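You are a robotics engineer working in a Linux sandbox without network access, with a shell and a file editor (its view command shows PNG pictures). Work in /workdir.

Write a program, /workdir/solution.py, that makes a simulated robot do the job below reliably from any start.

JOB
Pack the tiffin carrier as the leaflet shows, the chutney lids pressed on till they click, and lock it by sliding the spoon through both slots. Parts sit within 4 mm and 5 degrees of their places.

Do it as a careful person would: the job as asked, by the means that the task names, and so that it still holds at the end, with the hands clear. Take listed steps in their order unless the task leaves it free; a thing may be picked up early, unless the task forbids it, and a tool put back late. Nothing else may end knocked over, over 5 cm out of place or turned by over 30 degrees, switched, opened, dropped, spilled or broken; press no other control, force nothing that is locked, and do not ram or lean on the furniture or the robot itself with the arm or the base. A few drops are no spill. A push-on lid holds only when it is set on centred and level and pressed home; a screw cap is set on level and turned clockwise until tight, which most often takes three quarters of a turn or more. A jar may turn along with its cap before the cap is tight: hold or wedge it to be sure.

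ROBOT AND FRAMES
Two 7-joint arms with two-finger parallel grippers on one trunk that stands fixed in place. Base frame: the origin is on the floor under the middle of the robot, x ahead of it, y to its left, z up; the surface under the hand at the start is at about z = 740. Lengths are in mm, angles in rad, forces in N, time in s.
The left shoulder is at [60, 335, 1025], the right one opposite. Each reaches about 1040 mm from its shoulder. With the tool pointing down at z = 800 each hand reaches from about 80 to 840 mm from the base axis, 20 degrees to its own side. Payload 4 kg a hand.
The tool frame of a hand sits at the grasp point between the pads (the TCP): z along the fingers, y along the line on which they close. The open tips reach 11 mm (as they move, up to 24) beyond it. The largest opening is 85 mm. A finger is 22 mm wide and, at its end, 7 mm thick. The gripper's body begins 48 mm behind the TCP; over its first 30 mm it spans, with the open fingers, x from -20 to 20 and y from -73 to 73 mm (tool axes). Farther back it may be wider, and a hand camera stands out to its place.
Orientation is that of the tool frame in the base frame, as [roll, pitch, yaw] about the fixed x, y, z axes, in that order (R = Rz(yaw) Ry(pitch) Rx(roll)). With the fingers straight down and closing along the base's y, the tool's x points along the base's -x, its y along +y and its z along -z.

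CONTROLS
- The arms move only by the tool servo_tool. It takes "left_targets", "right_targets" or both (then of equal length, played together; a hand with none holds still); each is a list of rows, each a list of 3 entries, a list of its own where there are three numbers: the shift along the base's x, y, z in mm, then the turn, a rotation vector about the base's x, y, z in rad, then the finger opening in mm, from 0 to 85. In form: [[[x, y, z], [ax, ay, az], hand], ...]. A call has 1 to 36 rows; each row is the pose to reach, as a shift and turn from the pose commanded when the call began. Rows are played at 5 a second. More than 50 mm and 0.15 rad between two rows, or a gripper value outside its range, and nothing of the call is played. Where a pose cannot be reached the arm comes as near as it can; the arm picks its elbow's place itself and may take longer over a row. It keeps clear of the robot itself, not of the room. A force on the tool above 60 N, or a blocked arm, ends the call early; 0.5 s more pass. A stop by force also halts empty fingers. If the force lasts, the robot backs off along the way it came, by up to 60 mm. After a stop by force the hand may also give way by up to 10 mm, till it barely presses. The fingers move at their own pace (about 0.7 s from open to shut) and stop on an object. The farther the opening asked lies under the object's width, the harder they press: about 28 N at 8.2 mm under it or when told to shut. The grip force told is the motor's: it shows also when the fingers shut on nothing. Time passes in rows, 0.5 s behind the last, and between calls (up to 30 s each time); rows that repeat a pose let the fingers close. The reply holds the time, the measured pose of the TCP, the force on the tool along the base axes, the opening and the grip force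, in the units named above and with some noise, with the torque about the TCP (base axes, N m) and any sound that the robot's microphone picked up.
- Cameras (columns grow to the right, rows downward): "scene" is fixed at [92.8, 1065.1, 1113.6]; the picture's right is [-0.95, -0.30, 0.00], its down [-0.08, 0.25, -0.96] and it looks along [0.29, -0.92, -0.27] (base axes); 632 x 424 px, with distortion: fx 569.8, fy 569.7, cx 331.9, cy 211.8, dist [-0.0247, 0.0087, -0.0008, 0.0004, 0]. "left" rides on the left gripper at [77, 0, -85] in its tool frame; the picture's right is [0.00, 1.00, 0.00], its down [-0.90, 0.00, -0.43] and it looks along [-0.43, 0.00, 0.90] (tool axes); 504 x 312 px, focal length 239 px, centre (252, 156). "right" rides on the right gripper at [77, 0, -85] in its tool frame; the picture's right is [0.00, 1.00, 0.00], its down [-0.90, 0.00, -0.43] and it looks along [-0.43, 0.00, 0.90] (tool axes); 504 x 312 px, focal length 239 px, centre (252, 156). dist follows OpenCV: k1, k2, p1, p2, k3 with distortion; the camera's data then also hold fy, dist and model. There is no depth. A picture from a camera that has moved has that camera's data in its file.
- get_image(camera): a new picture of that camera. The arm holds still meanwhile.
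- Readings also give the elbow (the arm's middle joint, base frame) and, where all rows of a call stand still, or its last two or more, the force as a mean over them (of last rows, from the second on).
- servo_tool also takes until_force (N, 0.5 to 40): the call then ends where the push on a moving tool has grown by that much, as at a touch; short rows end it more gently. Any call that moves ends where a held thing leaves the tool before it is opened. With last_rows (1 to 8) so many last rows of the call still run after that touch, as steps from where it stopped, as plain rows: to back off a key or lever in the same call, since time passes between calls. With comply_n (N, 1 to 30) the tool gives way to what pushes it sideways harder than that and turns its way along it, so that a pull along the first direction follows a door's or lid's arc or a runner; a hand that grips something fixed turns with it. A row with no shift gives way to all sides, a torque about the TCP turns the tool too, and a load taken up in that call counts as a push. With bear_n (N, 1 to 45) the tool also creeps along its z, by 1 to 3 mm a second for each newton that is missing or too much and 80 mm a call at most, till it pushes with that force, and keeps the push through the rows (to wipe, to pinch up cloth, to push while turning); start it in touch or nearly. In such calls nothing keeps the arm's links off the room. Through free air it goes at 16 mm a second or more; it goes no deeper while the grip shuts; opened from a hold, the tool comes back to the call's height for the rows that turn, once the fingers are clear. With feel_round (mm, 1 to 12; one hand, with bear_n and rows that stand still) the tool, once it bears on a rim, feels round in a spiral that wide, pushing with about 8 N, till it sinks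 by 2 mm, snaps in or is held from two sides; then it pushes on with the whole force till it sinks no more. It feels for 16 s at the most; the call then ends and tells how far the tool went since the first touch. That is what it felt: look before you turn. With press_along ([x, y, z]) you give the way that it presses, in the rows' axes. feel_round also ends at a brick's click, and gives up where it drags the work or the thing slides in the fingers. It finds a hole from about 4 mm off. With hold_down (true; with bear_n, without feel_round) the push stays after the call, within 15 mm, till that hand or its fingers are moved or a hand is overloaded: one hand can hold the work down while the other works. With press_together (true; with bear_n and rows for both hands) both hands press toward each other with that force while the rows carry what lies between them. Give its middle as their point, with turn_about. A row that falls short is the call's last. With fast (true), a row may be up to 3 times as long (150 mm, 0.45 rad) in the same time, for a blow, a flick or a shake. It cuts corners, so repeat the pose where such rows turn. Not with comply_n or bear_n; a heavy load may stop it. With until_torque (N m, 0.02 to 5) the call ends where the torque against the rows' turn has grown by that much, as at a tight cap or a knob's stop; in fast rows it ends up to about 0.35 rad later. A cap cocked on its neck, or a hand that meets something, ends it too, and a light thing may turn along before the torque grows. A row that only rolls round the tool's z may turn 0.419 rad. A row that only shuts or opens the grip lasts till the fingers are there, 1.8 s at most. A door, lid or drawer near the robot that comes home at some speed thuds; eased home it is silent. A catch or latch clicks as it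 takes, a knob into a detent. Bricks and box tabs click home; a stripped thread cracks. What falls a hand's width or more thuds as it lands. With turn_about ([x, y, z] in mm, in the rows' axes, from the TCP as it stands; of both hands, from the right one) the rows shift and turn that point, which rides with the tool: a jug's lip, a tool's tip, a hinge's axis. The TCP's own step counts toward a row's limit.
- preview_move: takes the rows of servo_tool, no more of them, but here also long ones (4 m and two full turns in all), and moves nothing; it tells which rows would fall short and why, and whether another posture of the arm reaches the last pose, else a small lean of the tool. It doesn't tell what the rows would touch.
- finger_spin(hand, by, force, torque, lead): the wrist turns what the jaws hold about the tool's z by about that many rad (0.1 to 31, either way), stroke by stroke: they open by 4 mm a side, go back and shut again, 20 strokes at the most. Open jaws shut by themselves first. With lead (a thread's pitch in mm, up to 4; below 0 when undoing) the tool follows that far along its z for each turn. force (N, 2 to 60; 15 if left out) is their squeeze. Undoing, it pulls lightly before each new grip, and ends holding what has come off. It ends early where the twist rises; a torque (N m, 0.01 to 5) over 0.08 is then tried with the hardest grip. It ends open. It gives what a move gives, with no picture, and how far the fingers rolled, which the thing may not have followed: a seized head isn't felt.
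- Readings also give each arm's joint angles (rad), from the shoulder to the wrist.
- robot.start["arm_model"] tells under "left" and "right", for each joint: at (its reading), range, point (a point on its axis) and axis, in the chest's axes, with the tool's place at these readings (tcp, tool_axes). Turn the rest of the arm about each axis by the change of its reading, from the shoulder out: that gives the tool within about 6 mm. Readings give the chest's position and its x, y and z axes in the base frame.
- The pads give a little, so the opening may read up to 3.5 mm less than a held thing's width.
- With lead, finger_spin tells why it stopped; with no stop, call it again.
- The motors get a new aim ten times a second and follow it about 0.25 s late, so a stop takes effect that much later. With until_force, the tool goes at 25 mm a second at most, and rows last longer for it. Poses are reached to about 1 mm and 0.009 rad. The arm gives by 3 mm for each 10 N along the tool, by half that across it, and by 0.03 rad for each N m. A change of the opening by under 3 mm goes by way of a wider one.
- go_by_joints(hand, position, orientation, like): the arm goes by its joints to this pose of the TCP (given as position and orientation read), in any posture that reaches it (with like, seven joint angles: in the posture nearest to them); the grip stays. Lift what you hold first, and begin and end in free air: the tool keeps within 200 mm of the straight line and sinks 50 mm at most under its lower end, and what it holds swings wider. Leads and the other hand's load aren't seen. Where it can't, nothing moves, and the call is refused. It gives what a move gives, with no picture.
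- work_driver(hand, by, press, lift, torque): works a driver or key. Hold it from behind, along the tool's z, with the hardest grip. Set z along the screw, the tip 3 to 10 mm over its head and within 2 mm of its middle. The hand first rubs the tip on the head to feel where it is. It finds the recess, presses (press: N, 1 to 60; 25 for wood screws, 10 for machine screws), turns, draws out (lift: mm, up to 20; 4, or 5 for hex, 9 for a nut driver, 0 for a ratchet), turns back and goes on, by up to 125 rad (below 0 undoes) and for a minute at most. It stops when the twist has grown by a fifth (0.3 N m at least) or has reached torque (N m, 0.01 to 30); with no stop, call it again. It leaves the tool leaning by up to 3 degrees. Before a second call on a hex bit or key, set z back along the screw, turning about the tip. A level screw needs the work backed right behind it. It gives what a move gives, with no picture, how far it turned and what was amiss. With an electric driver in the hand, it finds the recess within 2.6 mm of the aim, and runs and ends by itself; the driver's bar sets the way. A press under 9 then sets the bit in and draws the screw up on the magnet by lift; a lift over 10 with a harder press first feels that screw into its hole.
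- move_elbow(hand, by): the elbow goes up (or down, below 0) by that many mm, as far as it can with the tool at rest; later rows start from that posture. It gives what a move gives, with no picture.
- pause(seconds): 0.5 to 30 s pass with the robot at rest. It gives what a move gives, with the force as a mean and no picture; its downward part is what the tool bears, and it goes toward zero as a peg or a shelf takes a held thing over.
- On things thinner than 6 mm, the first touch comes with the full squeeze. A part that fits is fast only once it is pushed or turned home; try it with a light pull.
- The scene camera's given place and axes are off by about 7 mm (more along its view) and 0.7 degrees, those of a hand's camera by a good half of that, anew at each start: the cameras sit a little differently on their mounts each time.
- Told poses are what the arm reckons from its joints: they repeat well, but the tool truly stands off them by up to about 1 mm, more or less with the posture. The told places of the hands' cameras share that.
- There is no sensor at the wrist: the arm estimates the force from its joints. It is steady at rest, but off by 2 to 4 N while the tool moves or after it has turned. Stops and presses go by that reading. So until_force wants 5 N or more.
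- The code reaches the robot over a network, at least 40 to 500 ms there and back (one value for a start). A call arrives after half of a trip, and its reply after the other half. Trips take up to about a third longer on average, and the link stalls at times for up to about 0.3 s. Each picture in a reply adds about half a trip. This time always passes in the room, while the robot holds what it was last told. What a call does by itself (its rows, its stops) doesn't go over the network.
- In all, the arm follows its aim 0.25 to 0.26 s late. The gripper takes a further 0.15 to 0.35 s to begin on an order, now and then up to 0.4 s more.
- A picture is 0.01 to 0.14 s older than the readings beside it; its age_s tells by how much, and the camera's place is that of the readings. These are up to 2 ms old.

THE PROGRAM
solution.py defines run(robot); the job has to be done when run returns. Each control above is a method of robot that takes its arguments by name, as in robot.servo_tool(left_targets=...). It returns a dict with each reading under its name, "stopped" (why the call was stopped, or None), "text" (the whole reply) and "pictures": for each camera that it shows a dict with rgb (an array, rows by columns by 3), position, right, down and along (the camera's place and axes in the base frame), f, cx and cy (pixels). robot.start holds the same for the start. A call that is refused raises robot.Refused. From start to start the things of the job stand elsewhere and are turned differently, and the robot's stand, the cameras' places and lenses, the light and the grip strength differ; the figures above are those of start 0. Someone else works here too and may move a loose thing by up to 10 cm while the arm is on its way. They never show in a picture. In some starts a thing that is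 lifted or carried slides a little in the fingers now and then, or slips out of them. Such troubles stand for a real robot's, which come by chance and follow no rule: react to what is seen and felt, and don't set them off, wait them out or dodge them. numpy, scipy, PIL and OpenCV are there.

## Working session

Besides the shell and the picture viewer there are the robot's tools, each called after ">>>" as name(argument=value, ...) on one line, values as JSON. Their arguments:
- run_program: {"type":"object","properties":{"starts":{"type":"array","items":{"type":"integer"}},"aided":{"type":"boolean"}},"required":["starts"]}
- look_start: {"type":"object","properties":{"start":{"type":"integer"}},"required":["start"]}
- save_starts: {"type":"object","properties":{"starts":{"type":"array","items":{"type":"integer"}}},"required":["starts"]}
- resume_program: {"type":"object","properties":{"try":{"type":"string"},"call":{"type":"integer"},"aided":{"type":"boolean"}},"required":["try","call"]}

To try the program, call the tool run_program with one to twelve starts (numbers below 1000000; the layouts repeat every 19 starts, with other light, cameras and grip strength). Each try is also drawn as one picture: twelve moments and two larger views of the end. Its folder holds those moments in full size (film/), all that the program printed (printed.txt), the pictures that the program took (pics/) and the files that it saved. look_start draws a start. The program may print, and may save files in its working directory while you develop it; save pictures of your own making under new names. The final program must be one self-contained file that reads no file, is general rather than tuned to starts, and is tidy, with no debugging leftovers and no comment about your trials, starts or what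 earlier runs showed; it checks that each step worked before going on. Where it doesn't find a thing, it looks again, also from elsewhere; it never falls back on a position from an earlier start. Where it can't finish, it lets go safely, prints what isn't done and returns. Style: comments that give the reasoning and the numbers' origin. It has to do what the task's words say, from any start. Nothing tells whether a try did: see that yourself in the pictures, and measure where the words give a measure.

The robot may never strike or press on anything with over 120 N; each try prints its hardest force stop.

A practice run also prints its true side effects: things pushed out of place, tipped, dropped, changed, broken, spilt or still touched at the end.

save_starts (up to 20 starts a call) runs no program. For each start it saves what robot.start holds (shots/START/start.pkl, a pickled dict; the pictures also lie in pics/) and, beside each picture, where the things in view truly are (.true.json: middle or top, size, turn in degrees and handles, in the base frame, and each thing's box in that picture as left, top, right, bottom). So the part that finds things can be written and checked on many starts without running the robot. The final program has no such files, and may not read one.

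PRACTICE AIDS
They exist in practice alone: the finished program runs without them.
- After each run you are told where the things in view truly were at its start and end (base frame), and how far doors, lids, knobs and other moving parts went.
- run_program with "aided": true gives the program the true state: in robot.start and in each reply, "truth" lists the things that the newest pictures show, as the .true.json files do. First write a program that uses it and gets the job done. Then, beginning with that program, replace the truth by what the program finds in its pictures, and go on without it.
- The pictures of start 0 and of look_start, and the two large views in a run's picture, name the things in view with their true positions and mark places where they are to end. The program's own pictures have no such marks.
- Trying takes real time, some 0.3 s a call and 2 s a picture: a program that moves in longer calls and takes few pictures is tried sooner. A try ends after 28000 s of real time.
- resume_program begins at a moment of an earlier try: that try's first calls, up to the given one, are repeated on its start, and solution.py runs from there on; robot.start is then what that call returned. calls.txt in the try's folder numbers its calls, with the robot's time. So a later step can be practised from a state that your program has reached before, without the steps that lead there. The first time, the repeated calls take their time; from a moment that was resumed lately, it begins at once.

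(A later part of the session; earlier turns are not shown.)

View /workdir/tmp/a.png

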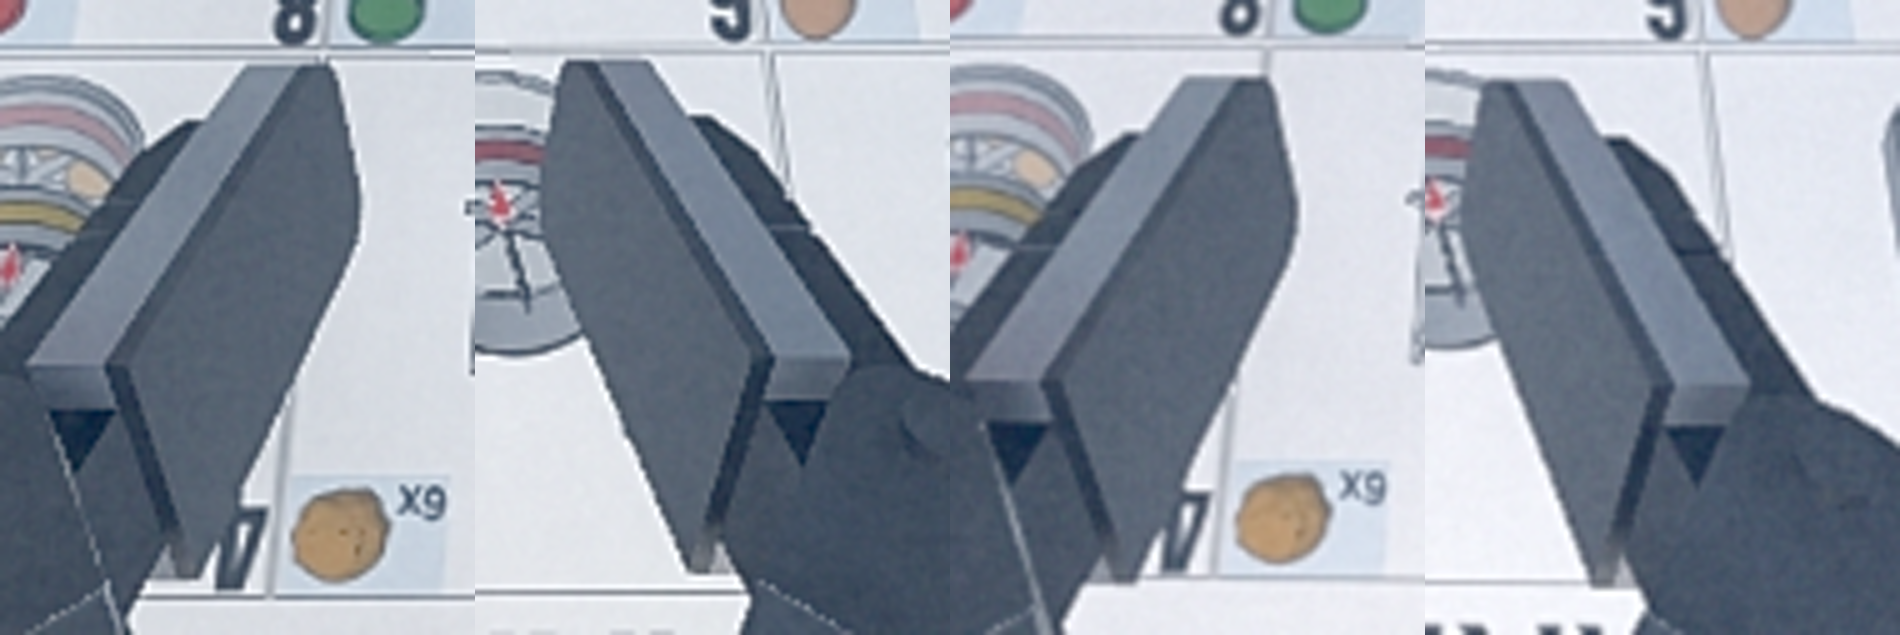

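```bash
cd /workdir; cat > src/a_head.py <<'E'
"""Pack the tiffin carrier as its leaflet shows and lock it with the spoon.

Lengths are in mm, angles in rad, forces in N.
"""
import itertools

import cv2
import numpy as np
from scipy.optimize import least_squares
from scipy.spatial.transform import Rotation

X, Y, Z = np.eye(3)
DEG = np.pi / 180


class Trouble(Exception):
    """A step did not go as planned; the caller looks again and retries."""


# ---------------------------------------------------------------- poses

def turn(vector):
    return Rotation.from_rotvec(vector).as_matrix()


def turn_vector(matrix):
    return Rotation.from_matrix(matrix).as_rotvec()


def unit(v):
    return v / (np.linalg.norm(v, axis=-1, keepdims=True) + 1e-12)


def heading(v):
    return np.arctan2(v[1], v[0])


def level(angle):
    """The level unit vector with this heading."""
    return np.array([np.cos(angle), np.sin(angle), 0.0])


def wrap(angle, period=2 * np.pi):
    return (angle + period / 2) % period - period / 2


def apart(a, b):
    """Distance as seen from above."""
    return np.linalg.norm((np.asarray(a) - b)[..., :2], axis=-1)


class Pose:
    """A rigid transform. `a @ b` composes poses, `a @ points` maps points."""

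    def __init__(self, p=(0, 0, 0), R=np.eye(3)):
        self.p, self.R = np.array(p, float), np.array(R, float)

    @staticmethod
    def flat(p, yaw=0.0):
        return Pose(p, turn(Z * yaw))

    def __matmul__(self, other):
        if isinstance(other, Pose):
            return Pose(self @ other.p, self.R @ other.R)
        return np.asarray(other, float) @ self.R.T + self.p

    def __add__(self, shift):
        return Pose(self.p + shift, self.R)

    def nudged(self, step):
        """Shifted by step[:3] and turned by step[3:], both in its own axes."""
        return self @ Pose(step[:3], turn(step[3:]))

    @property
    def inv(self):
        return Pose(-self.p @ self.R, self.R.T)

    @property
    def yaw(self):
        return heading(self.R[:, 0])

    @property
    def tilt(self):
        return np.arccos(min(1.0, abs(self.R[2, 2])))


E
cat > src/c_view.py <<'E'
# ---------------------------------------------------------------- pictures

# The hand camera's nominal mount (right, down, along in tool axes).
MOUNT = Pose([77, 0, -85], turn(-25.5 * DEG * Y) @ turn(90 * DEG * Z))


class View:
    """One hand camera picture, with the hand's pose and opening."""

    def __init__(self, picture, tool, opening, mount):
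        self.rgb = np.asarray(picture["rgb"], np.float32)
        self.f = picture["f"]
        # The stated centre counts from the pixel's corner, arrays from its middle.
        self.centre = np.array([picture["cx"], picture["cy"]]) - 0.5
        self.tool, self.opening = tool, opening
        self.edge_maps = {}
        self.remount(mount)

    def remount(self, mount):
        self.camera = self.tool @ mount
        self.clear = np.ones(self.rgb.shape[:2], np.uint8)  # not behind a finger
        for low, high in finger_boxes(self.opening):
            corners = list(itertools.product(*zip(low - 1.2, high + 1.2)))
            hull = cv2.convexHull(self.project(self.tool @ corners).round().astype(np.int32))
            cv2.fillConvexPoly(self.clear, hull, 0)

    def project(self, points):
        local = self.camera.inv @ points
        return local[..., :2] / np.maximum(local[..., 2:], 1.0) * self.f + self.centre

    def rays(self, pixels):
        slopes = (np.asarray(pixels, float) - self.centre) / self.f
        return np.concatenate([slopes, np.ones_like(slopes[..., :1])], -1) @ self.camera.R.T

    def on_plane(self, pixels, point, normal=Z):
        rays = self.rays(pixels)
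        return self.camera.p + rays * ((point - self.camera.p) @ normal / (rays @ normal))[..., None]

    def sees(self, points):
        return sample(self.clear, self.project(points), cv2.INTER_NEAREST) > 0

    def edge_map(self, blur):
        """Edge direction as (cos, sin) of its doubled angle, so that dark-to-light and
        light-to-dark count alike: polished steel shows either. Strong edges saturate."""
        if blur not in self.edge_maps:
            smooth = cv2.GaussianBlur(self.rgb, (0, 0), 0.7)
            gx, gy = (cv2.Sobel(smooth, -1, *order, scale=1 / 8) for order in ((1, 0), (0, 1)))
            power = (gx * gx + gy * gy).mean(2) + 5.0 ** 2
            field = np.dstack([(gx * gx - gy * gy).mean(2), (2 * gx * gy).mean(2)]) / power[..., None]
            self.edge_maps[blur] = cv2.GaussianBlur(field * self.clear[..., None], (0, 0), blur)
        return self.edge_maps[blur]

    def outline(self, edges):
        """Pixels of an edge model's points, and the normals to the edges there."""
        ends = self.project(edges)
        along = unit(ends[..., 1, :] - ends[..., 0, :])
        return ends[..., 0, :], along[..., ::-1] * [-1, 1]

    def find_edges(self, pixels, normals, reach):
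        """How far along each normal the clearest edge within reach lies, and its weight."""
        steps = np.arange(-reach - 1, reach + 1.01, 0.25)
        line = pixels[:, None] + normals[:, None] * steps[:, None]
        side = normals[:, None, ::-1] * [-1, 1]
        profile = sum(sample(self.rgb, line + side * k, cv2.INTER_CUBIC) for k in (-1, 0, 1)) / 3
        contrast = np.linalg.norm(profile[:, 4:] - profile[:, :-4], axis=2)
        steps = steps[2:-2]
        before, here, after = contrast[:, :-2], contrast[:, 1:-1], contrast[:, 2:]
        peaks = here * (here >= before) * (here > after)
        best = (np.sqrt(peaks) * np.exp(-0.5 * (steps[1:-1] / reach) ** 2)).argmax(1)
        before, here, after, peak = (a[np.arange(len(best)), best] for a in (before, here, after, peaks))
        gap = steps[1:-1][best] + 0.125 * np.clip((after - before) / (2 * here - before - after + 1e-6), -1, 1)
        visible = sample(self.clear, line[:, [0, -1]], cv2.INTER_NEAREST).all(1)
        return gap, visible * peak ** 2 / (peak ** 2 + 12.0 ** 2), visible


def sample(image, pixels, interpolation=cv2.INTER_LINEAR):
    """The image's values at any array of pixel places; 0 outside of it."""
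    flat = np.clip(pixels, -999, 9999).astype(np.float32).reshape(-1, 2)
    grid = np.pad(flat, ((0, -len(flat) % 256 + 256), (0, 0))).reshape(-1, 256, 2)
    values = cv2.remap(image, grid, None, interpolation)
    return values.reshape(-1, *image.shape[2:])[:len(flat)].reshape(np.shape(pixels)[:-1] + image.shape[2:])


# An edge model is an array (n, 2, 3): points on a thing's edges, each with a
# second point 1 mm farther along that edge.

def line(a, b, spacing=2.0):
    a, b = np.array(a, float), np.array(b, float)
    count = max(2, round(np.linalg.norm(b - a) / spacing))
    points = a + (b - a) * ((np.arange(count) + 0.5) / count)[:, None]
    return np.stack([points, points + unit(b - a)], 1)


def ring(radius, z, spacing=3.0):
    angles = np.linspace(0, 2 * np.pi, max(6, round(2 * np.pi * radius / spacing)), endpoint=False)
    out = np.stack([np.cos(angles), np.sin(angles), 0 * angles], 1)
    return np.stack([out * radius, out * radius + np.cross(Z, out)], 1) + Z * z


def mirrored(edges, *axes):
    edges = np.concatenate(edges)
    for axis in axes:
        edges = np.concatenate([edges, edges * (1 - 2 * axis)])
    return edges


def search_edges(views, model, guess, span, step, yaws=(0.0,), blur=1.5):
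    """The pose, on a level grid round the guess, at which a model best covers the edges seen."""
    ticks = np.arange(-span, span + 0.01, step)
    shifts = np.array([[x, y, 0] for x in ticks for y in ticks])
    best = (-np.inf, guess)
    for yaw in yaws:
        pose = guess @ Pose.flat((0, 0, 0), yaw)
        score = 0
        for view in views:
            edges = pose @ model(pose.inv @ view.camera.p)
            nx, ny = view.outline(edges)[1].T
            seen = sample(view.edge_map(blur), view.project(edges[:, 0] + shifts[:, None]))
            score = score + (seen[..., 0] * (nx * nx - ny * ny) + seen[..., 1] * 2 * nx * ny).mean(1)
        if score.max() > best[0]:
            best = (score.max(), pose + shifts[score.argmax()])
    return best[1], best[0] / len(views)


def fit_edges(views, model, guess, slack, reaches=(5, 3, 2, 1.5)):
    """Refine a pose until the model lies on the edges seen.

    `model(eye)` gives the edges that show from a camera place in the thing's own axes.
    `slack` tells how far the guess may be off along and about those axes.
    Returns the pose and the share of the visible model that lies on an edge.
    """
    slack, state = np.array(slack, float), np.zeros(6)
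    for reach in reaches:
        pose = guess.nudged(state * slack)
        found = []
        for view in views:
            edges = model(pose.inv @ view.camera.p)
            pixels, normals = view.outline(pose @ edges)
            moved = [view.project(guess.nudged((state + 0.01 * e) * slack) @ edges[:, 0]) for e in np.eye(6)]
            slopes = ((np.array(moved) - pixels) * normals).sum(2).T / 0.01
            found.append((slopes, *view.find_edges(pixels, normals, reach)))
        slopes, gaps, weights, visible = (np.concatenate(column) for column in zip(*found))
        change = np.zeros(6)
        for scale in np.geomspace(reach, reach / 3, 5):  # Cauchy weights drop stray edges
            trust = weights / (1 + ((gaps - slopes @ change) / scale) ** 2)
            change = np.linalg.solve((slopes.T * trust) @ slopes + np.eye(6), (slopes.T * trust) @ gaps - state)
        state += change
    on_edge = (abs(gaps - slopes @ change) < 1.0) & (weights > 0.25)
    return guess.nudged(state * slack), on_edge.sum() / max(visible.sum(), 0.3 * len(gaps))


E
cat > src/b_shapes.py <<'E'
# ---------------------------------------------------------------- the hand's shape

def tip_reach(opening):
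    """How far the tips stand beyond the TCP. They swing on 57 mm links: 11 mm open, 24 shut."""
    return np.sqrt(57.0 ** 2 - (opening / 2 - 6.0) ** 2) - 32.7


def finger_boxes(opening):
    """Both fingers as (low, high) corners in tool axes, measured with the other hand's camera."""
    half, tip = opening / 2, tip_reach(opening)
    boxes = [((-11, half, tip - 38), (11, half + 7.5, tip)),                # pad
             ((-8, half, tip - 38), (8, half + 13.5, tip - 6.5)),           # its backing
             ((-14, half, tip - 44), (14, half + 18, tip - 38))]            # its joint
    for share in (0.25, 0.5, 0.75, 1.0):                                    # the slanting links
        out = half + 30 + share * max(37 - half, 0)
        bottom = tip - 43 + (share - 0.25) * (-25 - tip)
        thick = 14 if share == 0.25 else 19.5
        boxes.append(((-thick, min(half, 25), -92), (thick, out, bottom)))
    boxes = np.array(boxes, float)
    return np.concatenate([boxes, np.sort(boxes * [1, -1, 1], axis=1)])


E
cat > src/d_arm.py <<'E'
# ---------------------------------------------------------------- arms

FINGERS_DOWN = np.diag([-1.0, 1.0, -1.0])
UPPER_ARM, FOREARM, WRIST_TO_TCP = 421.0, 314.0, 309.5  # from the arm model


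def hand_pose(p, yaw, pitch=0.0, roll=0.0):
    """Fingers down, the camera looking along `yaw`. Pitch swings the tips that way,
    roll swings them along the line on which they close."""
    return Pose(p, turn(Z * yaw) @ turn(-Y * pitch) @ turn(X * roll) @ FINGERS_DOWN)


def lean_and_yaw(pose):
    """Split a tool orientation into a yaw and a lean (a level turn vector) after it."""
    fingers = pose.R[:, 2]
    lean = unit(np.cross(-Z, fingers)) * np.arccos(np.clip(-fingers[2], -1, 1))
    return lean, heading(-(turn(-lean) @ pose.R)[:, 0])


class Arm:
    def __init__(self, robot, side):
        self.robot, self.side = robot, side
        self.sign = 1 if side == "left" else -1
        self.shoulder = np.array([60.0, 335.0 * self.sign, 1025.0])
        self.mount = MOUNT
        self.grip = 85.0
        self.read(robot.start)

    def read(self, reply):
        self.reply = reply
        orientation = Rotation.from_euler("xyz", reply[self.side + "_orientation"]).as_matrix()
        self.pose = Pose(reply[self.side + "_position"], orientation)
        self.opening = reply[self.side + "_grip_width"]
        self.force = np.array(reply[self.side + "_wrist_force"])
        self.joints = np.array(reply[self.side + "_joint angles"])

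    def posture(self, pose):
        """Joint angles for a pose, with the elbow straight above the shoulder-wrist line."""
        fingers = pose.R[:, 2]
        wrist = pose.p - WRIST_TO_TCP * fingers - self.shoulder
        span, bearing = np.linalg.norm(wrist), heading(wrist)
        elbow = np.arccos(np.clip((span ** 2 - UPPER_ARM ** 2 - FOREARM ** 2) / (2 * UPPER_ARM * FOREARM), -1, 1))
        shoulder = np.arccos(wrist[2] / span) - np.arctan2(FOREARM * np.sin(elbow), UPPER_ARM + FOREARM * np.cos(elbow))
        forearm = turn(Z * bearing) @ turn(Y * (shoulder + elbow))
        local = forearm.T @ pose.R
        twist, bend = heading(local[:, 2]), np.arccos(np.clip(local[2, 2], -1, 1))
        if abs(twist) > np.pi / 2:
            twist, bend = wrap(twist + np.pi), -bend
        roll = heading((turn(-Y * bend) @ turn(-Z * twist) @ local)[:, 0])
        return np.array([-self.sign * bearing, shoulder, 0, elbow, -self.sign * twist, bend,
                         self.sign * wrap(roll + np.pi)])

    def reaches(self, pose, margin=1.0):
        """Whether the joints stay well inside their ranges (2.53, 2.04 and 3.05 rad)."""
        q = self.posture(pose)
        return (0.3 * margin < q[3] < 2.53 - 0.07 * margin and abs(q[5]) < 2.04 - 0.12 * margin
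                and abs(q[6] + q[4] * np.cos(q[5])) < 3.05 - 0.3 * margin)

    def path(self, start, goals, speed, turn_speed):
        """Poses 0.2 s apart through the goals. The wrist's roll has one dead angle, where
        the camera faces away from the shoulder, so the yaw goes round the other way."""
        def state(pose):
            lean, yaw = lean_and_yaw(pose)
            bearing = heading(pose.p - WRIST_TO_TCP * pose.R[:, 2] - self.shoulder)
            return np.r_[pose.p, lean, bearing + (yaw - bearing) % (2 * np.pi)]

        poses, a = [], state(start)
        for b in map(state, goals):
            change = b - a
            seconds = max(np.linalg.norm(change[:3]) / speed,
                          (np.linalg.norm(change[3:6]) + abs(change[6])) / turn_speed)
            count = max(1, int(np.ceil(seconds * 5)))
            for s in np.linspace(a, b, count + 1)[1:]:
                poses.append(Pose(s[:3], turn(s[3:6]) @ turn(Z * s[6]) @ FINGERS_DOWN))
            a = b
        return poses

    def rows(self, poses):
        return [[(pose.p - self.pose.p).tolist(), turn_vector(pose.R @ self.pose.R.T).tolist(), float(self.grip)]
                for pose in poses]

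    def servo(self, poses, **options):
        """Play poses as rows. Returns why the call was stopped, or None."""
        self.read(self.robot.servo_tool(**{self.side + "_targets": self.rows(poses)}, **options))
        return self.reply["stopped"]

    def move(self, *goals, grip=None, speed=220.0, turn_speed=0.66, rest=0):
        """Go through free air; anything that keeps the hand from its goal is Trouble."""
        if grip is not None:
            self.grip = grip
        poses = self.path(self.pose, goals, speed, turn_speed) + [goals[-1]] * rest
        for first in range(0, len(poses), 36):
            part = poses[first:first + 36]
            stopped = self.servo(part)
            miss = part[-1].inv @ self.pose
            if stopped or np.linalg.norm(miss.p) > 5 or np.linalg.norm(turn_vector(miss.R)) > 0.04:
                raise Trouble(f"the {self.side} hand did not get there: {stopped or 'it fell short'}")

    def unwind(self, pose):
        """Go by the joints to the plain elbow-up posture that `posture` assumes."""
        self.read(self.robot.go_by_joints(
            hand=self.side, position=pose.p.tolist(), like=self.posture(pose).tolist(),
            orientation=Rotation.from_matrix(pose.R).as_euler("xyz").tolist()))

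    def settle(self):
        self.read(self.robot.pause(seconds=0.5))

    def look(self):
        """A picture at rest: the hand still drifts by about 1 mm as a move ends."""
        self.settle()
        picture = self.robot.get_image(camera=self.side)["pictures"][self.side]
        return View(picture, self.pose, self.opening, self.mount)


E
cat > dev/hooks.py <<'E'

# ---- development hooks (not part of the final program)
import pickle as _pk, sys as _sys, time as _time
np.set_printoptions(precision=1, suppress=True, linewidth=200)
_n=[0];_truth=[None]
def _look(self):
    self.settle()
    rep=self.robot.get_image(camera=self.side);picture=rep["pictures"][self.side]
    _truth[0]=rep.get('truth')
    who='_'.join(_sys._getframe(k).f_code.co_name for k in (2,1)).replace('<','').replace('>','')
    name=f'v{_n[0]:03d}_{self.side[0]}_{who}';_n[0]+=1
    _pk.dump(dict(picture,tp=self.pose.p,tR=self.pose.R,w=self.opening,mp=self.mount.p,mR=self.mount.R,side=self.side,truth=rep.get('truth'),q=self.joints,t=self.reply['time_s']),open(name+'.pkl','wb'))
    v=View(picture,self.pose,self.opening,self.mount);v.name=name
    return v
Arm.look=_look
E
cat > dev/e6.py <<'E'
def run(robot):
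    L=Arm(robot,'left');R=Arm(robot,'right')
    for A in (L,R):
        up=Pose([*A.pose.p[:2],1130],A.pose.R)
        A.servo([A.pose+(up.p-A.pose.p)*k/4 for k in range(1,5)])
    for A in (L,R):
        A.home=hand_pose([380,520*A.sign,1130],np.pi+0.5*A.sign)
        A.unwind(A.home);print(A.reply['time_s'],A.joints,A.posture(A.home))
    def chk(A): 
        print(A.side,A.reply['time_s'],A.joints,A.posture(A.pose))
    for A,p,az in ((L,[480,220,1080],-15*DEG),(R,[500,-10,1080],32*DEG)):
        for k,rel in enumerate((45,135,225,315)):
            lean=np.cross(-Z,level(az))*42*DEG
            A.move(Pose(p,turn(lean)@hand_pose(p,az+rel*DEG).R));A.look()
        chk(A)
        for x,y in (((480,130),(480,440)) if A is L else ((470,-40),(470,-300))):
            H=hand_pose([0,0,0],np.pi,-25.5*DEG);A.move(H+([x,y,1180]-H@MOUNT.p));A.look()
        chk(A)
        A.move(A.home)
    T=robot.start['truth'];sp=[t for t in T if 'spoon' in t['name']][0]['centre']
    if abs(sp[0]-501)<3 and abs(sp[1]+144)<3 and abs(T[0]['centre'][0]-383)<3:
      for A,pts in ((R,[(450,-430,180,0),(640,-300,180,0),(640,-300,90,0),(350,-390,270,0),(520,50,180,0),(260,30,180,0)]),(L,[(520,50,180,0),(520,50,90,0),(260,30,180,0),(500,200,180,0),(400,630,180,0),(620,550,180,0)])):
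        for x,y,yaw,pi in pts:
            H=hand_pose([x,y,1050],yaw*DEG,pi)
            A.move(H,H+Z*-275,grip=0)
            A.servo(A.path(A.pose,[H+Z*-292],10,1),until_force=6)
            A.servo([A.pose+Z*-1]*3)
            A.settle();c=robot.get_image(camera=A.side)['pictures'][A.side]
            print(A.side,A.pose.p,A.force,'cam-tcp',c['position']-A.pose@MOUNT.p)
            A.move(H)
        A.move(A.home)
E
cat src/[a-d]_*.py dev/hooks.py dev/e6.py > solution.py
python3 - <<'E'
import pickle
exec(open('/workdir/solution.py').read())
class Rb: pass
for s in (3,5,10):
    r=Rb();r.start=pickle.load(open(f'/workdir/shots/{s}/start.pkl','rb'))
    for side in('left','right'):
        A=Arm(r,side);print(A.joints,A.posture(A.pose))
print(MOUNT.R)
v=View(r.start['pictures']['right'],A.pose,85,MOUNT);print(v.clear.mean())
E
```

```text
[-0.4  0.4 -0.6  1.5  0.3  1.3  2.9] [0.1 0.3 0.  1.6 0.  1.3 3.1]
[ 0.7  0.3 -0.1  1.4  0.   1.4  2.4] [ 0.8  0.3  0.   1.4 -0.   1.4  2.4]
[ 0.4  0.3  0.9  1.4 -0.3  1.5 -2.7] [-0.2  0.3  0.   1.4  0.   1.5 -3. ]
[ 0.7  0.3 -0.   1.4  0.   1.5  2.4] [ 0.8  0.3  0.   1.4 -0.   1.5  2.4]
[ 0.1  0.3  0.5  1.5 -0.1  1.4 -2.8] [-0.2  0.2  0.   1.5  0.   1.4 -2.9]
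[ 0.8  0.3  0.   1.4 -0.   1.5  2.4] [0.8 0.3 0.  1.4 0.  1.5 2.4]
[[ 0.  -0.9 -0.4]
 [ 1.   0.   0. ]
 [ 0.  -0.4  0.9]]
0.8247608872608873
```

>>> run_program(starts=[0,21,24,25,27,29,31,35], aided=true)

```text
start 0: the program ran to its end; ended at 221 s after 116 calls; force stops 0; side effects: none; picture: runs/007_start0/film.png
truly, at the start (base frame, mm): tiffin frame middle [383.0, 121.0, 845.0], turned 9.0 degrees; red-banded tin middle [474.0, 320.0, 772.0], turned -90.0 degrees; yellow-banded tin middle [324.0, 490.0, 772.0], turned -90.0 degrees; green-banded tin middle [324.0, 320.0, 772.0], turned -90.0 degrees; fried pakoda middle [249.0, 191.0, 752.0], turned -59.0 degrees; fried pakoda middle [219.0, -120.0, 752.0], turned 81.0 degrees; fried pakoda middle [570.0, -154.0, 752.0], turned -3.0 degrees; fried pakoda middle [313.0, -73.0, 756.0], turned 120.0 degrees; fried pakoda middle [257.0, 85.0, 752.0], turned 91.0 degrees; fried pakoda middle [271.0, -16.0, 756.0], turned -101.0 degrees; hard-boiled egg middle [526.0, -372.0, 760.0], turned 33.0 degrees; hard-boiled egg middle [247.0, -362.0, 760.0], turned -73.0 degrees; mint chutney pot middle [433.0, -24.0, 760.0], turned -147.0 degrees; tomato chutney pot middle [437.0, -107.0, 760.0], turned -90.0 degrees; tiffin lid middle [474.0, 490.0, 755.0], turned -90.0 degrees; locking spoon middle [501.0, -144.0, 757.0], turned -90.0 degrees
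truly, at the end (base frame, mm): tiffin frame middle [383.0, 121.0, 845.0], turned 9.0 degrees; red-banded tin middle [474.0, 320.0, 772.0], turned -90.0 degrees; yellow-banded tin middle [324.0, 490.0, 772.0], turned -90.0 degrees; green-banded tin middle [324.0, 320.0, 772.0], turned -90.0 degrees; fried pakoda middle [249.0, 191.0, 752.0], turned -59.0 degrees; fried pakoda middle [219.0, -120.0, 752.0], turned 81.0 degrees; fried pakoda middle [570.0, -154.0, 752.0], turned -3.0 degrees; fried pakoda middle [313.0, -73.0, 756.0], turned 120.0 degrees; fried pakoda middle [257.0, 85.0, 752.0], turned 91.0 degrees; fried pakoda middle [271.0, -16.0, 756.0], turned -101.0 degrees; hard-boiled egg middle [526.0, -372.0, 760.0], turned 33.0 degrees; hard-boiled egg middle [247.0, -362.0, 760.0], turned -73.0 degrees; mint chutney pot middle [433.0, -24.0, 760.0], turned -147.0 degrees; tomato chutney pot middle [437.0, -107.0, 760.0], turned -90.0 degrees; tiffin lid middle [474.0, 490.0, 755.0], turned -90.0 degrees; locking spoon middle [501.0, -144.0, 757.0], turned -90.0 degrees
11.2 [-0.5  0.1  0.1  1.4 -0.   1.6  0. ] [-0.5  0.1  0.   1.4 -0.   1.6  0. ]
18.9 [-0.6  0.1 -0.   1.4  0.   1.6  0. ] [-0.5  0.1  0.   1.4  0.   1.6  0. ]
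left 39.3 [-1.3 -0.4 -1.   2.1 -1.   0.7 -1.4] [ 0.3 -0.1  0.   2.1 -0.   0.4 -2.4]
left 49.0 [-1.  -0.  -0.6  1.9 -0.3  0.9  0.6] [-0.4 -0.1  0.   1.9  0.2  0.9  0.5]
right 69.7 [-0.3  0.3 -1.2  1.9  0.9  0.6  1.5] [ 0.7  0.1  0.   1.9 -0.2  0.4  2.1]
right 79.7 [-0.  -0.1 -0.1  2.   0.   0.8 -0.1] [ 0.1 -0.1  0.   2.  -0.1  0.8 -0.2]
right [ 450.6 -430.2  763.8] [0.3 0.3 1.5] cam-tcp [-0.6 -0.6  0.4]
right [ 639.8 -300.   763.9] [-0.1 -0.8  2.4] cam-tcp [-0.6 -0.7  0.1]
right [ 640.4 -300.1  763.7] [ 0.3 -1.7  2.1] cam-tcp [-0.3 -0.5  0.4]
right [ 350.3 -389.9  763.7] [0.6 0.4 2.4] cam-tcp [-0.2 -0.7  0.7]
right [520.   49.4 763.9] [-1.4 -0.6  3. ] cam-tcp [-0.6 -0.7  0.1]
right [260.6  30.7 763.8] [-1.5 -0.5  3.4] cam-tcp [-0.7 -0.5  0.2]
left [520.6  50.5 764. ] [-0.4 -1.3  2.6] cam-tcp [ 1.2  0.7 -0.2]
left [520.1  49.8 764.3] [-0.4  1.1  3.1] cam-tcp [ 1.7  0.8 -0.4]
left [260.3  30.4 764.1] [-0.6  0.5  3.3] cam-tcp [ 1.4  0.8 -0.2]
left [500.8 199.9 764.2] [-1.4 -0.5  3.3] cam-tcp [ 1.4  1.2 -0.6]
left [399.9 630.4 764.2] [-1.9 -0.1  3.1] cam-tcp [ 1.4  1.  -0.4]
left [620.2 550.3 764.2] [0.  1.3 3.5] cam-tcp [ 1.4  0.8 -0.3]

start 21: the program ran to its end; ended at 99 s after 42 calls; force stops 0; side effects: none; picture: runs/007_start21/film.png
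truly, at the start (base frame, mm): tiffin frame middle [459.0, 270.0, 845.0], turned -90.0 degrees; red-banded tin middle [504.0, 463.0, 772.0], turned -89.0 degrees; yellow-banded tin middle [352.0, 631.0, 772.0], turned -89.0 degrees; green-banded tin middle [354.0, 461.0, 772.0], turned -89.0 degrees; fried pakoda middle [251.0, 144.0, 752.0], turned -54.0 degrees; fried pakoda middle [306.0, -199.0, 752.0], turned 94.0 degrees; fried pakoda middle [572.0, 282.0, 752.0], turned 157.0 degrees; fried pakoda middle [321.0, 324.0, 752.0], turned 113.0 degrees; fried pakoda middle [403.0, 57.0, 756.0], turned 178.0 degrees; fried pakoda middle [349.0, 7.0, 756.0], turned 155.0 degrees; hard-boiled egg middle [574.0, -172.0, 760.0], turned -166.0 degrees; hard-boiled egg middle [480.0, 44.0, 764.0], turned -137.0 degrees; mint chutney pot middle [273.0, 31.0, 756.0], turned -116.0 degrees; tomato chutney pot middle [308.0, 243.0, 756.0], turned 20.0 degrees; tiffin lid middle [502.0, 633.0, 755.0], turned -89.0 degrees; locking spoon middle [551.0, 7.0, 757.0], turned -90.0 degrees
truly, at the end (base frame, mm): tiffin frame middle [459.0, 270.0, 845.0], turned -90.0 degrees; red-banded tin middle [504.0, 463.0, 772.0], turned -89.0 degrees; yellow-banded tin middle [352.0, 631.0, 772.0], turned -89.0 degrees; green-banded tin middle [354.0, 461.0, 772.0], turned -89.0 degrees; fried pakoda middle [251.0, 144.0, 752.0], turned -54.0 degrees; fried pakoda middle [306.0, -199.0, 752.0], turned 94.0 degrees; fried pakoda middle [572.0, 282.0, 752.0], turned 157.0 degrees; fried pakoda middle [321.0, 324.0, 752.0], turned 113.0 degrees; fried pakoda middle [403.0, 57.0, 756.0], turned 178.0 degrees; fried pakoda middle [349.0, 7.0, 756.0], turned 155.0 degrees; hard-boiled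 egg middle [574.0, -172.0, 760.0], turned -166.0 degrees; hard-boiled egg middle [480.0, 44.0, 764.0], turned -137.0 degrees; mint chutney pot middle [273.0, 31.0, 756.0], turned -116.0 degrees; tomato chutney pot middle [308.0, 243.0, 756.0], turned 20.0 degrees; tiffin lid middle [502.0, 633.0, 755.0], turned -89.0 degrees; locking spoon middle [551.0, 7.0, 757.0], turned -90.0 degrees
12.7 [-0.5  0.1  0.1  1.4 -0.   1.6  0.1] [-0.5  0.1  0.   1.4 -0.   1.6  0. ]
20.5 [-0.5  0.1  0.1  1.4 -0.   1.6  0. ] [-0.5  0.1  0.   1.4  0.   1.6  0. ]
left 45.5 [-1.2 -0.4 -1.   2.1 -1.   0.7 -1.4] [ 0.3 -0.1  0.   2.1 -0.   0.4 -2.4]
left 57.7 [-1.  -0.1 -0.6  1.9 -0.3  0.9  0.6] [-0.4 -0.1  0.   1.9  0.2  0.9  0.5]
right 83.2 [-0.2  0.3 -1.1  1.9  0.8  0.6  1.5] [ 0.7  0.1  0.   1.9 -0.2  0.4  2.1]
right 96.0 [-0.1 -0.1 -0.2  2.   0.   0.8 -0.1] [ 0.1 -0.1  0.   2.  -0.1  0.8 -0.2]

start 24: the program ran to its end; ended at 86 s after 42 calls; force stops 0; side effects: none; picture: runs/007_start24/film.png
truly, at the start (base frame, mm): tiffin frame middle [573.0, 219.0, 845.0], turned -94.0 degrees; red-banded tin middle [574.0, 420.0, 772.0], turned -90.0 degrees; yellow-banded tin middle [424.0, 590.0, 772.0], turned -90.0 degrees; green-banded tin middle [424.0, 420.0, 772.0], turned -90.0 degrees; fried pakoda middle [402.0, 211.0, 752.0], turned -150.0 degrees; fried pakoda middle [471.0, -241.0, 752.0], turned 123.0 degrees; fried pakoda middle [383.0, 65.0, 756.0], turned -16.0 degrees; fried pakoda middle [476.0, -87.0, 756.0], turned 6.0 degrees; fried pakoda middle [331.0, 281.0, 752.0], turned 103.0 degrees; fried pakoda middle [465.0, 8.0, 756.0], turned 160.0 degrees; hard-boiled egg middle [679.0, -54.0, 760.0], turned -57.0 degrees; hard-boiled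 egg middle [361.0, -261.0, 760.0], turned 45.0 degrees; mint chutney pot middle [525.0, 78.0, 760.0], turned 146.0 degrees; tomato chutney pot middle [542.0, -239.0, 756.0], turned -2.0 degrees; tiffin lid middle [574.0, 590.0, 755.0], turned -90.0 degrees; locking spoon middle [601.0, -44.0, 757.0], turned -90.0 degrees
truly, at the end (base frame, mm): tiffin frame middle [573.0, 219.0, 845.0], turned -94.0 degrees; red-banded tin middle [574.0, 420.0, 772.0], turned -90.0 degrees; yellow-banded tin middle [424.0, 590.0, 772.0], turned -90.0 degrees; green-banded tin middle [424.0, 420.0, 772.0], turned -90.0 degrees; fried pakoda middle [402.0, 211.0, 752.0], turned -150.0 degrees; fried pakoda middle [471.0, -241.0, 752.0], turned 123.0 degrees; fried pakoda middle [383.0, 65.0, 756.0], turned -16.0 degrees; fried pakoda middle [476.0, -87.0, 756.0], turned 6.0 degrees; fried pakoda middle [331.0, 281.0, 752.0], turned 103.0 degrees; fried pakoda middle [465.0, 8.0, 756.0], turned 160.0 degrees; hard-boiled egg middle [679.0, -54.0, 760.0], turned -57.0 degrees; hard-boiled egg middle [361.0, -261.0, 760.0], turned 45.0 degrees; mint chutney pot middle [525.0, 78.0, 760.0], turned 146.0 degrees; tomato chutney pot middle [542.0, -239.0, 756.0], turned -2.0 degrees; tiffin lid middle [574.0, 590.0, 755.0], turned -90.0 degrees; locking spoon middle [601.0, -44.0, 757.0], turned -90.0 degrees
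11.7 [-0.5  0.1  0.1  1.4 -0.   1.6  0.1] [-0.5  0.1  0.   1.4 -0.   1.6  0. ]
19.1 [-0.5  0.1  0.1  1.4 -0.   1.6  0. ] [-0.5  0.1  0.   1.4  0.   1.6  0. ]
left 40.0 [-1.2 -0.4 -1.   2.1 -1.   0.7 -1.4] [ 0.3 -0.1  0.   2.1 -0.   0.4 -2.4]
left 50.0 [-1.  -0.  -0.6  1.9 -0.3  0.9  0.6] [-0.4 -0.1  0.   1.9  0.2  0.9  0.5]
right 72.6 [-0.3  0.3 -1.2  1.9  0.9  0.6  1.5] [ 0.7  0.1  0.   1.9 -0.2  0.4  2.1]
right 83.6 [-0.1 -0.1 -0.2  2.   0.   0.8 -0.1] [ 0.1 -0.1  0.   2.  -0.1  0.8 -0.2]

start 25: the program ran to its end; ended at 82 s after 42 calls; force stops 0; side effects: none; picture: runs/007_start25/film.png
truly, at the start (base frame, mm): tiffin frame middle [558.0, 176.0, 845.0], turned -95.0 degrees; red-banded tin middle [598.0, 365.0, 772.0], turned -91.0 degrees; yellow-banded tin middle [450.0, 537.0, 772.0], turned -91.0 degrees; green-banded tin middle [448.0, 367.0, 772.0], turned -91.0 degrees; fried pakoda middle [676.0, 178.0, 752.0], turned -8.0 degrees; fried pakoda middle [419.0, -6.0, 756.0], turned 71.0 degrees; fried pakoda middle [404.0, 91.0, 752.0], turned 84.0 degrees; fried pakoda middle [585.0, -68.0, 756.0], turned 48.0 degrees; fried pakoda middle [418.0, 222.0, 752.0], turned -138.0 degrees; fried pakoda middle [726.0, -138.0, 752.0], turned 78.0 degrees; hard-boiled egg middle [510.0, -185.0, 764.0], turned 99.0 degrees; hard-boiled egg middle [413.0, -268.0, 760.0], turned -117.0 degrees; mint chutney pot middle [356.0, -116.0, 756.0], turned 18.0 degrees; tomato chutney pot middle [504.0, -303.0, 756.0], turned -10.0 degrees; tiffin lid middle [600.0, 535.0, 755.0], turned -91.0 degrees; locking spoon middle [651.0, -93.0, 757.0], turned -90.0 degrees
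truly, at the end (base frame, mm): tiffin frame middle [558.0, 176.0, 845.0], turned -95.0 degrees; red-banded tin middle [598.0, 365.0, 772.0], turned -91.0 degrees; yellow-banded tin middle [450.0, 537.0, 772.0], turned -91.0 degrees; green-banded tin middle [448.0, 367.0, 772.0], turned -91.0 degrees; fried pakoda middle [676.0, 178.0, 752.0], turned -8.0 degrees; fried pakoda middle [419.0, -6.0, 756.0], turned 71.0 degrees; fried pakoda middle [404.0, 91.0, 752.0], turned 84.0 degrees; fried pakoda middle [585.0, -68.0, 756.0], turned 48.0 degrees; fried pakoda middle [418.0, 222.0, 752.0], turned -138.0 degrees; fried pakoda middle [726.0, -138.0, 752.0], turned 78.0 degrees; hard-boiled egg middle [510.0, -185.0, 764.0], turned 99.0 degrees; hard-boiled egg middle [413.0, -268.0, 760.0], turned -117.0 degrees; mint chutney pot middle [356.0, -116.0, 756.0], turned 18.0 degrees; tomato chutney pot middle [504.0, -303.0, 756.0], turned -10.0 degrees; tiffin lid middle [600.0, 535.0, 755.0], turned -91.0 degrees; locking spoon middle [651.0, -93.0, 757.0], turned -90.0 degrees
11.7 [-0.5  0.1  0.   1.4 -0.   1.6  0. ] [-0.5  0.1  0.   1.4 -0.   1.6  0. ]
19.5 [-0.5  0.1  0.1  1.4 -0.   1.6  0. ] [-0.5  0.1  0.   1.4  0.   1.6  0. ]
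left 39.9 [-1.3 -0.4 -1.   2.1 -1.   0.7 -1.4] [ 0.3 -0.1  0.   2.1 -0.   0.4 -2.4]
left 49.0 [-1.  -0.  -0.5  1.9 -0.3  0.9  0.6] [-0.4 -0.1  0.   1.9  0.2  0.9  0.5]
right 69.0 [-0.3  0.3 -1.2  1.9  0.9  0.6  1.5] [ 0.7  0.1  0.   1.9 -0.2  0.4  2.1]
right 79.8 [-0.1 -0.1 -0.2  2.   0.   0.8 -0.1] [ 0.1 -0.1  0.   2.  -0.1  0.8 -0.2]

start 27: the program ran to its end; ended at 96 s after 42 calls; force stops 0; side effects: none; picture: runs/007_start27/film.png
truly, at the start (base frame, mm): tiffin frame middle [505.0, 52.0, 845.0], turned -90.0 degrees; red-banded tin middle [574.0, 270.0, 772.0], turned -90.0 degrees; yellow-banded tin middle [424.0, 440.0, 772.0], turned -90.0 degrees; green-banded tin middle [424.0, 270.0, 772.0], turned -90.0 degrees; fried pakoda middle [368.0, 52.0, 752.0], turned 25.0 degrees; fried pakoda middle [411.0, -73.0, 756.0], turned -78.0 degrees; fried pakoda middle [319.0, -197.0, 752.0], turned 92.0 degrees; fried pakoda middle [628.0, 29.0, 752.0], turned 106.0 degrees; fried pakoda middle [378.0, -8.0, 752.0], turned 65.0 degrees; fried pakoda middle [310.0, -115.0, 752.0], turned 41.0 degrees; hard-boiled egg middle [455.0, -406.0, 760.0], turned -113.0 degrees; hard-boiled egg middle [516.0, -319.0, 764.0], turned -6.0 degrees; mint chutney pot middle [537.0, -85.0, 760.0], turned -90.0 degrees; tomato chutney pot middle [674.0, -231.0, 756.0], turned -71.0 degrees; tiffin lid middle [574.0, 440.0, 755.0], turned -90.0 degrees; locking spoon middle [601.0, -193.0, 757.0], turned -90.0 degrees
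truly, at the end (base frame, mm): tiffin frame middle [505.0, 52.0, 845.0], turned -90.0 degrees; red-banded tin middle [574.0, 270.0, 772.0], turned -90.0 degrees; yellow-banded tin middle [424.0, 440.0, 772.0], turned -90.0 degrees; green-banded tin middle [424.0, 270.0, 772.0], turned -90.0 degrees; fried pakoda middle [368.0, 52.0, 752.0], turned 25.0 degrees; fried pakoda middle [411.0, -73.0, 756.0], turned -78.0 degrees; fried pakoda middle [319.0, -197.0, 752.0], turned 92.0 degrees; fried pakoda middle [628.0, 29.0, 752.0], turned 106.0 degrees; fried pakoda middle [378.0, -8.0, 752.0], turned 65.0 degrees; fried pakoda middle [310.0, -115.0, 752.0], turned 41.0 degrees; hard-boiled egg middle [455.0, -406.0, 760.0], turned -113.0 degrees; hard-boiled egg middle [516.0, -319.0, 764.0], turned -6.0 degrees; mint chutney pot middle [537.0, -85.0, 760.0], turned -90.0 degrees; tomato chutney pot middle [674.0, -231.0, 756.0], turned -71.0 degrees; tiffin lid middle [574.0, 440.0, 755.0], turned -90.0 degrees; locking spoon middle [601.0, -193.0, 757.0], turned -90.0 degrees
11.6 [-0.5  0.1  0.1  1.4 -0.   1.6  0. ] [-0.5  0.1  0.   1.4 -0.   1.6  0. ]
19.9 [-0.5  0.1  0.   1.4  0.   1.6  0. ] [-0.5  0.1  0.   1.4  0.   1.6  0. ]
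left 44.0 [-1.2 -0.4 -1.   2.1 -1.   0.7 -1.4] [ 0.3 -0.1  0.   2.1 -0.   0.4 -2.4]
left 55.8 [-1.  -0.  -0.5  1.9 -0.3  0.9  0.6] [-0.4 -0.1  0.   1.9  0.2  0.9  0.5]
right 80.7 [-0.2  0.3 -1.1  1.9  0.9  0.6  1.5] [ 0.7  0.1  0.   1.9 -0.2  0.4  2.1]
right 92.9 [-0.1 -0.1 -0.2  2.   0.   0.8 -0.1] [ 0.1 -0.1  0.   2.  -0.1  0.8 -0.2]

start 29: the program ran to its end; ended at 87 s after 42 calls; force stops 0; side effects: none; picture: runs/007_start29/film.png
truly, at the start (base frame, mm): tiffin frame middle [491.0, 220.0, 845.0], turned 111.0 degrees; red-banded tin middle [568.0, 423.0, 772.0], turned -90.0 degrees; yellow-banded tin middle [419.0, 593.0, 772.0], turned -90.0 degrees; green-banded tin middle [418.0, 423.0, 772.0], turned -90.0 degrees; fried pakoda middle [348.0, 289.0, 752.0], turned 37.0 degrees; fried pakoda middle [467.0, -144.0, 756.0], turned 90.0 degrees; fried pakoda middle [542.0, -132.0, 756.0], turned -95.0 degrees; fried pakoda middle [323.0, 7.0, 752.0], turned -40.0 degrees; fried pakoda middle [630.0, 258.0, 752.0], turned 69.0 degrees; fried pakoda middle [414.0, -70.0, 756.0], turned -38.0 degrees; hard-boiled egg middle [395.0, -142.0, 764.0], turned -90.0 degrees; hard-boiled egg middle [680.0, -62.0, 760.0], turned -73.0 degrees; mint chutney pot middle [526.0, 79.0, 760.0], turned -5.0 degrees; tomato chutney pot middle [399.0, -253.0, 756.0], turned -166.0 degrees; tiffin lid middle [569.0, 593.0, 755.0], turned -90.0 degrees; locking spoon middle [601.0, -43.0, 757.0], turned -90.0 degrees
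truly, at the end (base frame, mm): tiffin frame middle [491.0, 220.0, 845.0], turned 111.0 degrees; red-banded tin middle [568.0, 423.0, 772.0], turned -90.0 degrees; yellow-banded tin middle [419.0, 593.0, 772.0], turned -90.0 degrees; green-banded tin middle [418.0, 423.0, 772.0], turned -90.0 degrees; fried pakoda middle [348.0, 289.0, 752.0], turned 37.0 degrees; fried pakoda middle [467.0, -144.0, 756.0], turned 90.0 degrees; fried pakoda middle [542.0, -132.0, 756.0], turned -95.0 degrees; fried pakoda middle [323.0, 7.0, 752.0], turned -40.0 degrees; fried pakoda middle [630.0, 258.0, 752.0], turned 69.0 degrees; fried pakoda middle [414.0, -70.0, 756.0], turned -38.0 degrees; hard-boiled egg middle [395.0, -142.0, 764.0], turned -90.0 degrees; hard-boiled egg middle [680.0, -62.0, 760.0], turned -73.0 degrees; mint chutney pot middle [526.0, 79.0, 760.0], turned -5.0 degrees; tomato chutney pot middle [399.0, -253.0, 756.0], turned -166.0 degrees; tiffin lid middle [569.0, 593.0, 755.0], turned -90.0 degrees; locking spoon middle [601.0, -43.0, 757.0], turned -90.0 degrees
11.9 [-0.5  0.1  0.   1.4 -0.   1.6  0. ] [-0.5  0.1  0.   1.4 -0.   1.6  0. ]
19.8 [-0.5  0.1  0.   1.4 -0.   1.6  0. ] [-0.5  0.1  0.   1.4  0.   1.6  0. ]
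left 41.2 [-1.3 -0.4 -1.   2.1 -1.   0.7 -1.4] [ 0.3 -0.1  0.   2.1 -0.   0.4 -2.4]
left 51.7 [-1.  -0.  -0.6  1.9 -0.3  0.9  0.6] [-0.4 -0.1  0.   1.9  0.2  0.9  0.5]
right 73.3 [-0.3  0.3 -1.2  1.9  0.9  0.6  1.5] [ 0.7  0.1  0.   1.9 -0.2  0.4  2.1]
right 84.8 [-0.  -0.1 -0.1  2.   0.   0.8 -0.1] [ 0.1 -0.1  0.   2.  -0.1  0.8 -0.2]

start 31: the program ran to its end; ended at 84 s after 42 calls; force stops 0; side effects: none; picture: runs/007_start31/film.png
truly, at the start (base frame, mm): tiffin frame middle [401.0, 154.0, 845.0], turned 0.0 degrees; red-banded tin middle [524.0, 370.0, 772.0], turned -90.0 degrees; yellow-banded tin middle [374.0, 540.0, 772.0], turned -90.0 degrees; green-banded tin middle [374.0, 370.0, 772.0], turned -90.0 degrees; fried pakoda middle [294.0, 210.0, 752.0], turned -78.0 degrees; fried pakoda middle [549.0, 132.0, 752.0], turned 106.0 degrees; fried pakoda middle [284.0, -245.0, 752.0], turned 102.0 degrees; fried pakoda middle [378.0, -45.0, 756.0], turned 138.0 degrees; fried pakoda middle [562.0, 213.0, 752.0], turned 22.0 degrees; fried pakoda middle [270.0, -169.0, 752.0], turned -11.0 degrees; hard-boiled egg middle [727.0, -189.0, 760.0], turned 81.0 degrees; hard-boiled egg middle [275.0, -58.0, 760.0], turned -40.0 degrees; mint chutney pot middle [466.0, -30.0, 760.0], turned -173.0 degrees; tomato chutney pot middle [392.0, -311.0, 756.0], turned -22.0 degrees; tiffin lid middle [524.0, 540.0, 755.0], turned -90.0 degrees; locking spoon middle [551.0, -94.0, 757.0], turned -90.0 degrees
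truly, at the end (base frame, mm): tiffin frame middle [401.0, 154.0, 845.0], turned 0.0 degrees; red-banded tin middle [524.0, 370.0, 772.0], turned -90.0 degrees; yellow-banded tin middle [374.0, 540.0, 772.0], turned -90.0 degrees; green-banded tin middle [374.0, 370.0, 772.0], turned -90.0 degrees; fried pakoda middle [294.0, 210.0, 752.0], turned -78.0 degrees; fried pakoda middle [549.0, 132.0, 752.0], turned 106.0 degrees; fried pakoda middle [284.0, -245.0, 752.0], turned 102.0 degrees; fried pakoda middle [378.0, -45.0, 756.0], turned 138.0 degrees; fried pakoda middle [562.0, 213.0, 752.0], turned 22.0 degrees; fried pakoda middle [270.0, -169.0, 752.0], turned -11.0 degrees; hard-boiled egg middle [727.0, -189.0, 760.0], turned 81.0 degrees; hard-boiled egg middle [275.0, -58.0, 760.0], turned -40.0 degrees; mint chutney pot middle [466.0, -30.0, 760.0], turned -173.0 degrees; tomato chutney pot middle [392.0, -311.0, 756.0], turned -22.0 degrees; tiffin lid middle [524.0, 540.0, 755.0], turned -90.0 degrees; locking spoon middle [551.0, -94.0, 757.0], turned -90.0 degrees
11.8 [-0.5  0.1  0.1  1.4 -0.   1.6  0.1] [-0.5  0.1  0.   1.4 -0.   1.6  0. ]
19.6 [-0.5  0.1  0.1  1.4 -0.   1.6  0.1] [-0.5  0.1  0.   1.4  0.   1.6  0. ]
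left 40.2 [-1.3 -0.4 -1.   2.1 -1.   0.7 -1.4] [ 0.3 -0.1  0.   2.1 -0.   0.4 -2.4]
left 49.4 [-1.  -0.  -0.5  1.9 -0.3  0.9  0.6] [-0.4 -0.1  0.   1.9  0.2  0.9  0.5]
right 71.4 [-0.2  0.3 -1.1  1.9  0.9  0.6  1.5] [ 0.7  0.1  0.   1.9 -0.2  0.4  2.1]
right 81.8 [-0.1 -0.1 -0.2  2.   0.   0.8 -0.1] [ 0.1 -0.1  0.   2.  -0.1  0.8 -0.2]

start 35: the program ran to its end; ended at 82 s after 42 calls; force stops 0; side effects: none; picture: runs/007_start35/film.png
truly, at the start (base frame, mm): tiffin frame middle [357.0, 70.0, 845.0], turned 78.0 degrees; red-banded tin middle [474.0, 270.0, 772.0], turned -90.0 degrees; yellow-banded tin middle [324.0, 440.0, 772.0], turned -90.0 degrees; green-banded tin middle [324.0, 270.0, 772.0], turned -90.0 degrees; fried pakoda middle [226.0, 65.0, 752.0], turned 173.0 degrees; fried pakoda middle [232.0, 5.0, 752.0], turned -25.0 degrees; fried pakoda middle [589.0, -215.0, 752.0], turned -44.0 degrees; fried pakoda middle [500.0, 129.0, 752.0], turned -122.0 degrees; fried pakoda middle [378.0, -393.0, 752.0], turned 125.0 degrees; fried pakoda middle [469.0, -406.0, 752.0], turned 10.0 degrees; hard-boiled egg middle [366.0, -102.0, 764.0], turned 158.0 degrees; mint chutney pot middle [437.0, -85.0, 760.0], turned -90.0 degrees; tomato chutney pot middle [360.0, -174.0, 760.0], turned 115.0 degrees; tiffin lid middle [474.0, 440.0, 755.0], turned -90.0 degrees; locking spoon middle [501.0, -193.0, 757.0], turned -90.0 degrees; green pot lid middle [442.0, -303.0, 749.0], turned -90.0 degrees
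truly, at the end (base frame, mm): tiffin frame middle [357.0, 70.0, 845.0], turned 78.0 degrees; red-banded tin middle [474.0, 270.0, 772.0], turned -90.0 degrees; yellow-banded tin middle [324.0, 440.0, 772.0], turned -90.0 degrees; green-banded tin middle [324.0, 270.0, 772.0], turned -90.0 degrees; fried pakoda middle [226.0, 65.0, 752.0], turned 173.0 degrees; fried pakoda middle [232.0, 5.0, 752.0], turned -25.0 degrees; fried pakoda middle [589.0, -215.0, 752.0], turned -44.0 degrees; fried pakoda middle [500.0, 129.0, 752.0], turned -122.0 degrees; fried pakoda middle [378.0, -393.0, 752.0], turned 125.0 degrees; fried pakoda middle [469.0, -406.0, 752.0], turned 10.0 degrees; hard-boiled egg middle [254.0, -390.0, 760.0], turned -152.0 degrees; hard-boiled egg middle [366.0, -102.0, 764.0], turned 158.0 degrees; mint chutney pot middle [437.0, -85.0, 760.0], turned -90.0 degrees; tomato chutney pot middle [360.0, -174.0, 760.0], turned 115.0 degrees; tiffin lid middle [474.0, 440.0, 755.0], turned -90.0 degrees; locking spoon middle [501.0, -193.0, 757.0], turned -90.0 degrees
10.3 [-0.5  0.1  0.   1.4 -0.   1.6  0. ] [-0.5  0.1  0.   1.4 -0.   1.6  0. ]
18.3 [-0.5  0.1 -0.   1.4  0.   1.6  0. ] [-0.5  0.1  0.   1.4  0.   1.6  0. ]
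left 39.2 [-1.2 -0.4 -1.   2.1 -1.   0.7 -1.4] [ 0.3 -0.1  0.   2.1 -0.   0.4 -2.4]
left 48.5 [-1.  -0.1 -0.6  1.9 -0.3  0.9  0.6] [-0.4 -0.1  0.   1.9  0.2  0.8  0.5]
right 69.6 [-0.3  0.3 -1.2  1.9  0.9  0.6  1.5] [ 0.7  0.1  0.   1.9 -0.2  0.4  2.1]
right 79.9 [-0.1 -0.1 -0.2  2.   0.   0.8 -0.1] [ 0.1 -0.1  0.   2.  -0.1  0.8 -0.2]
```

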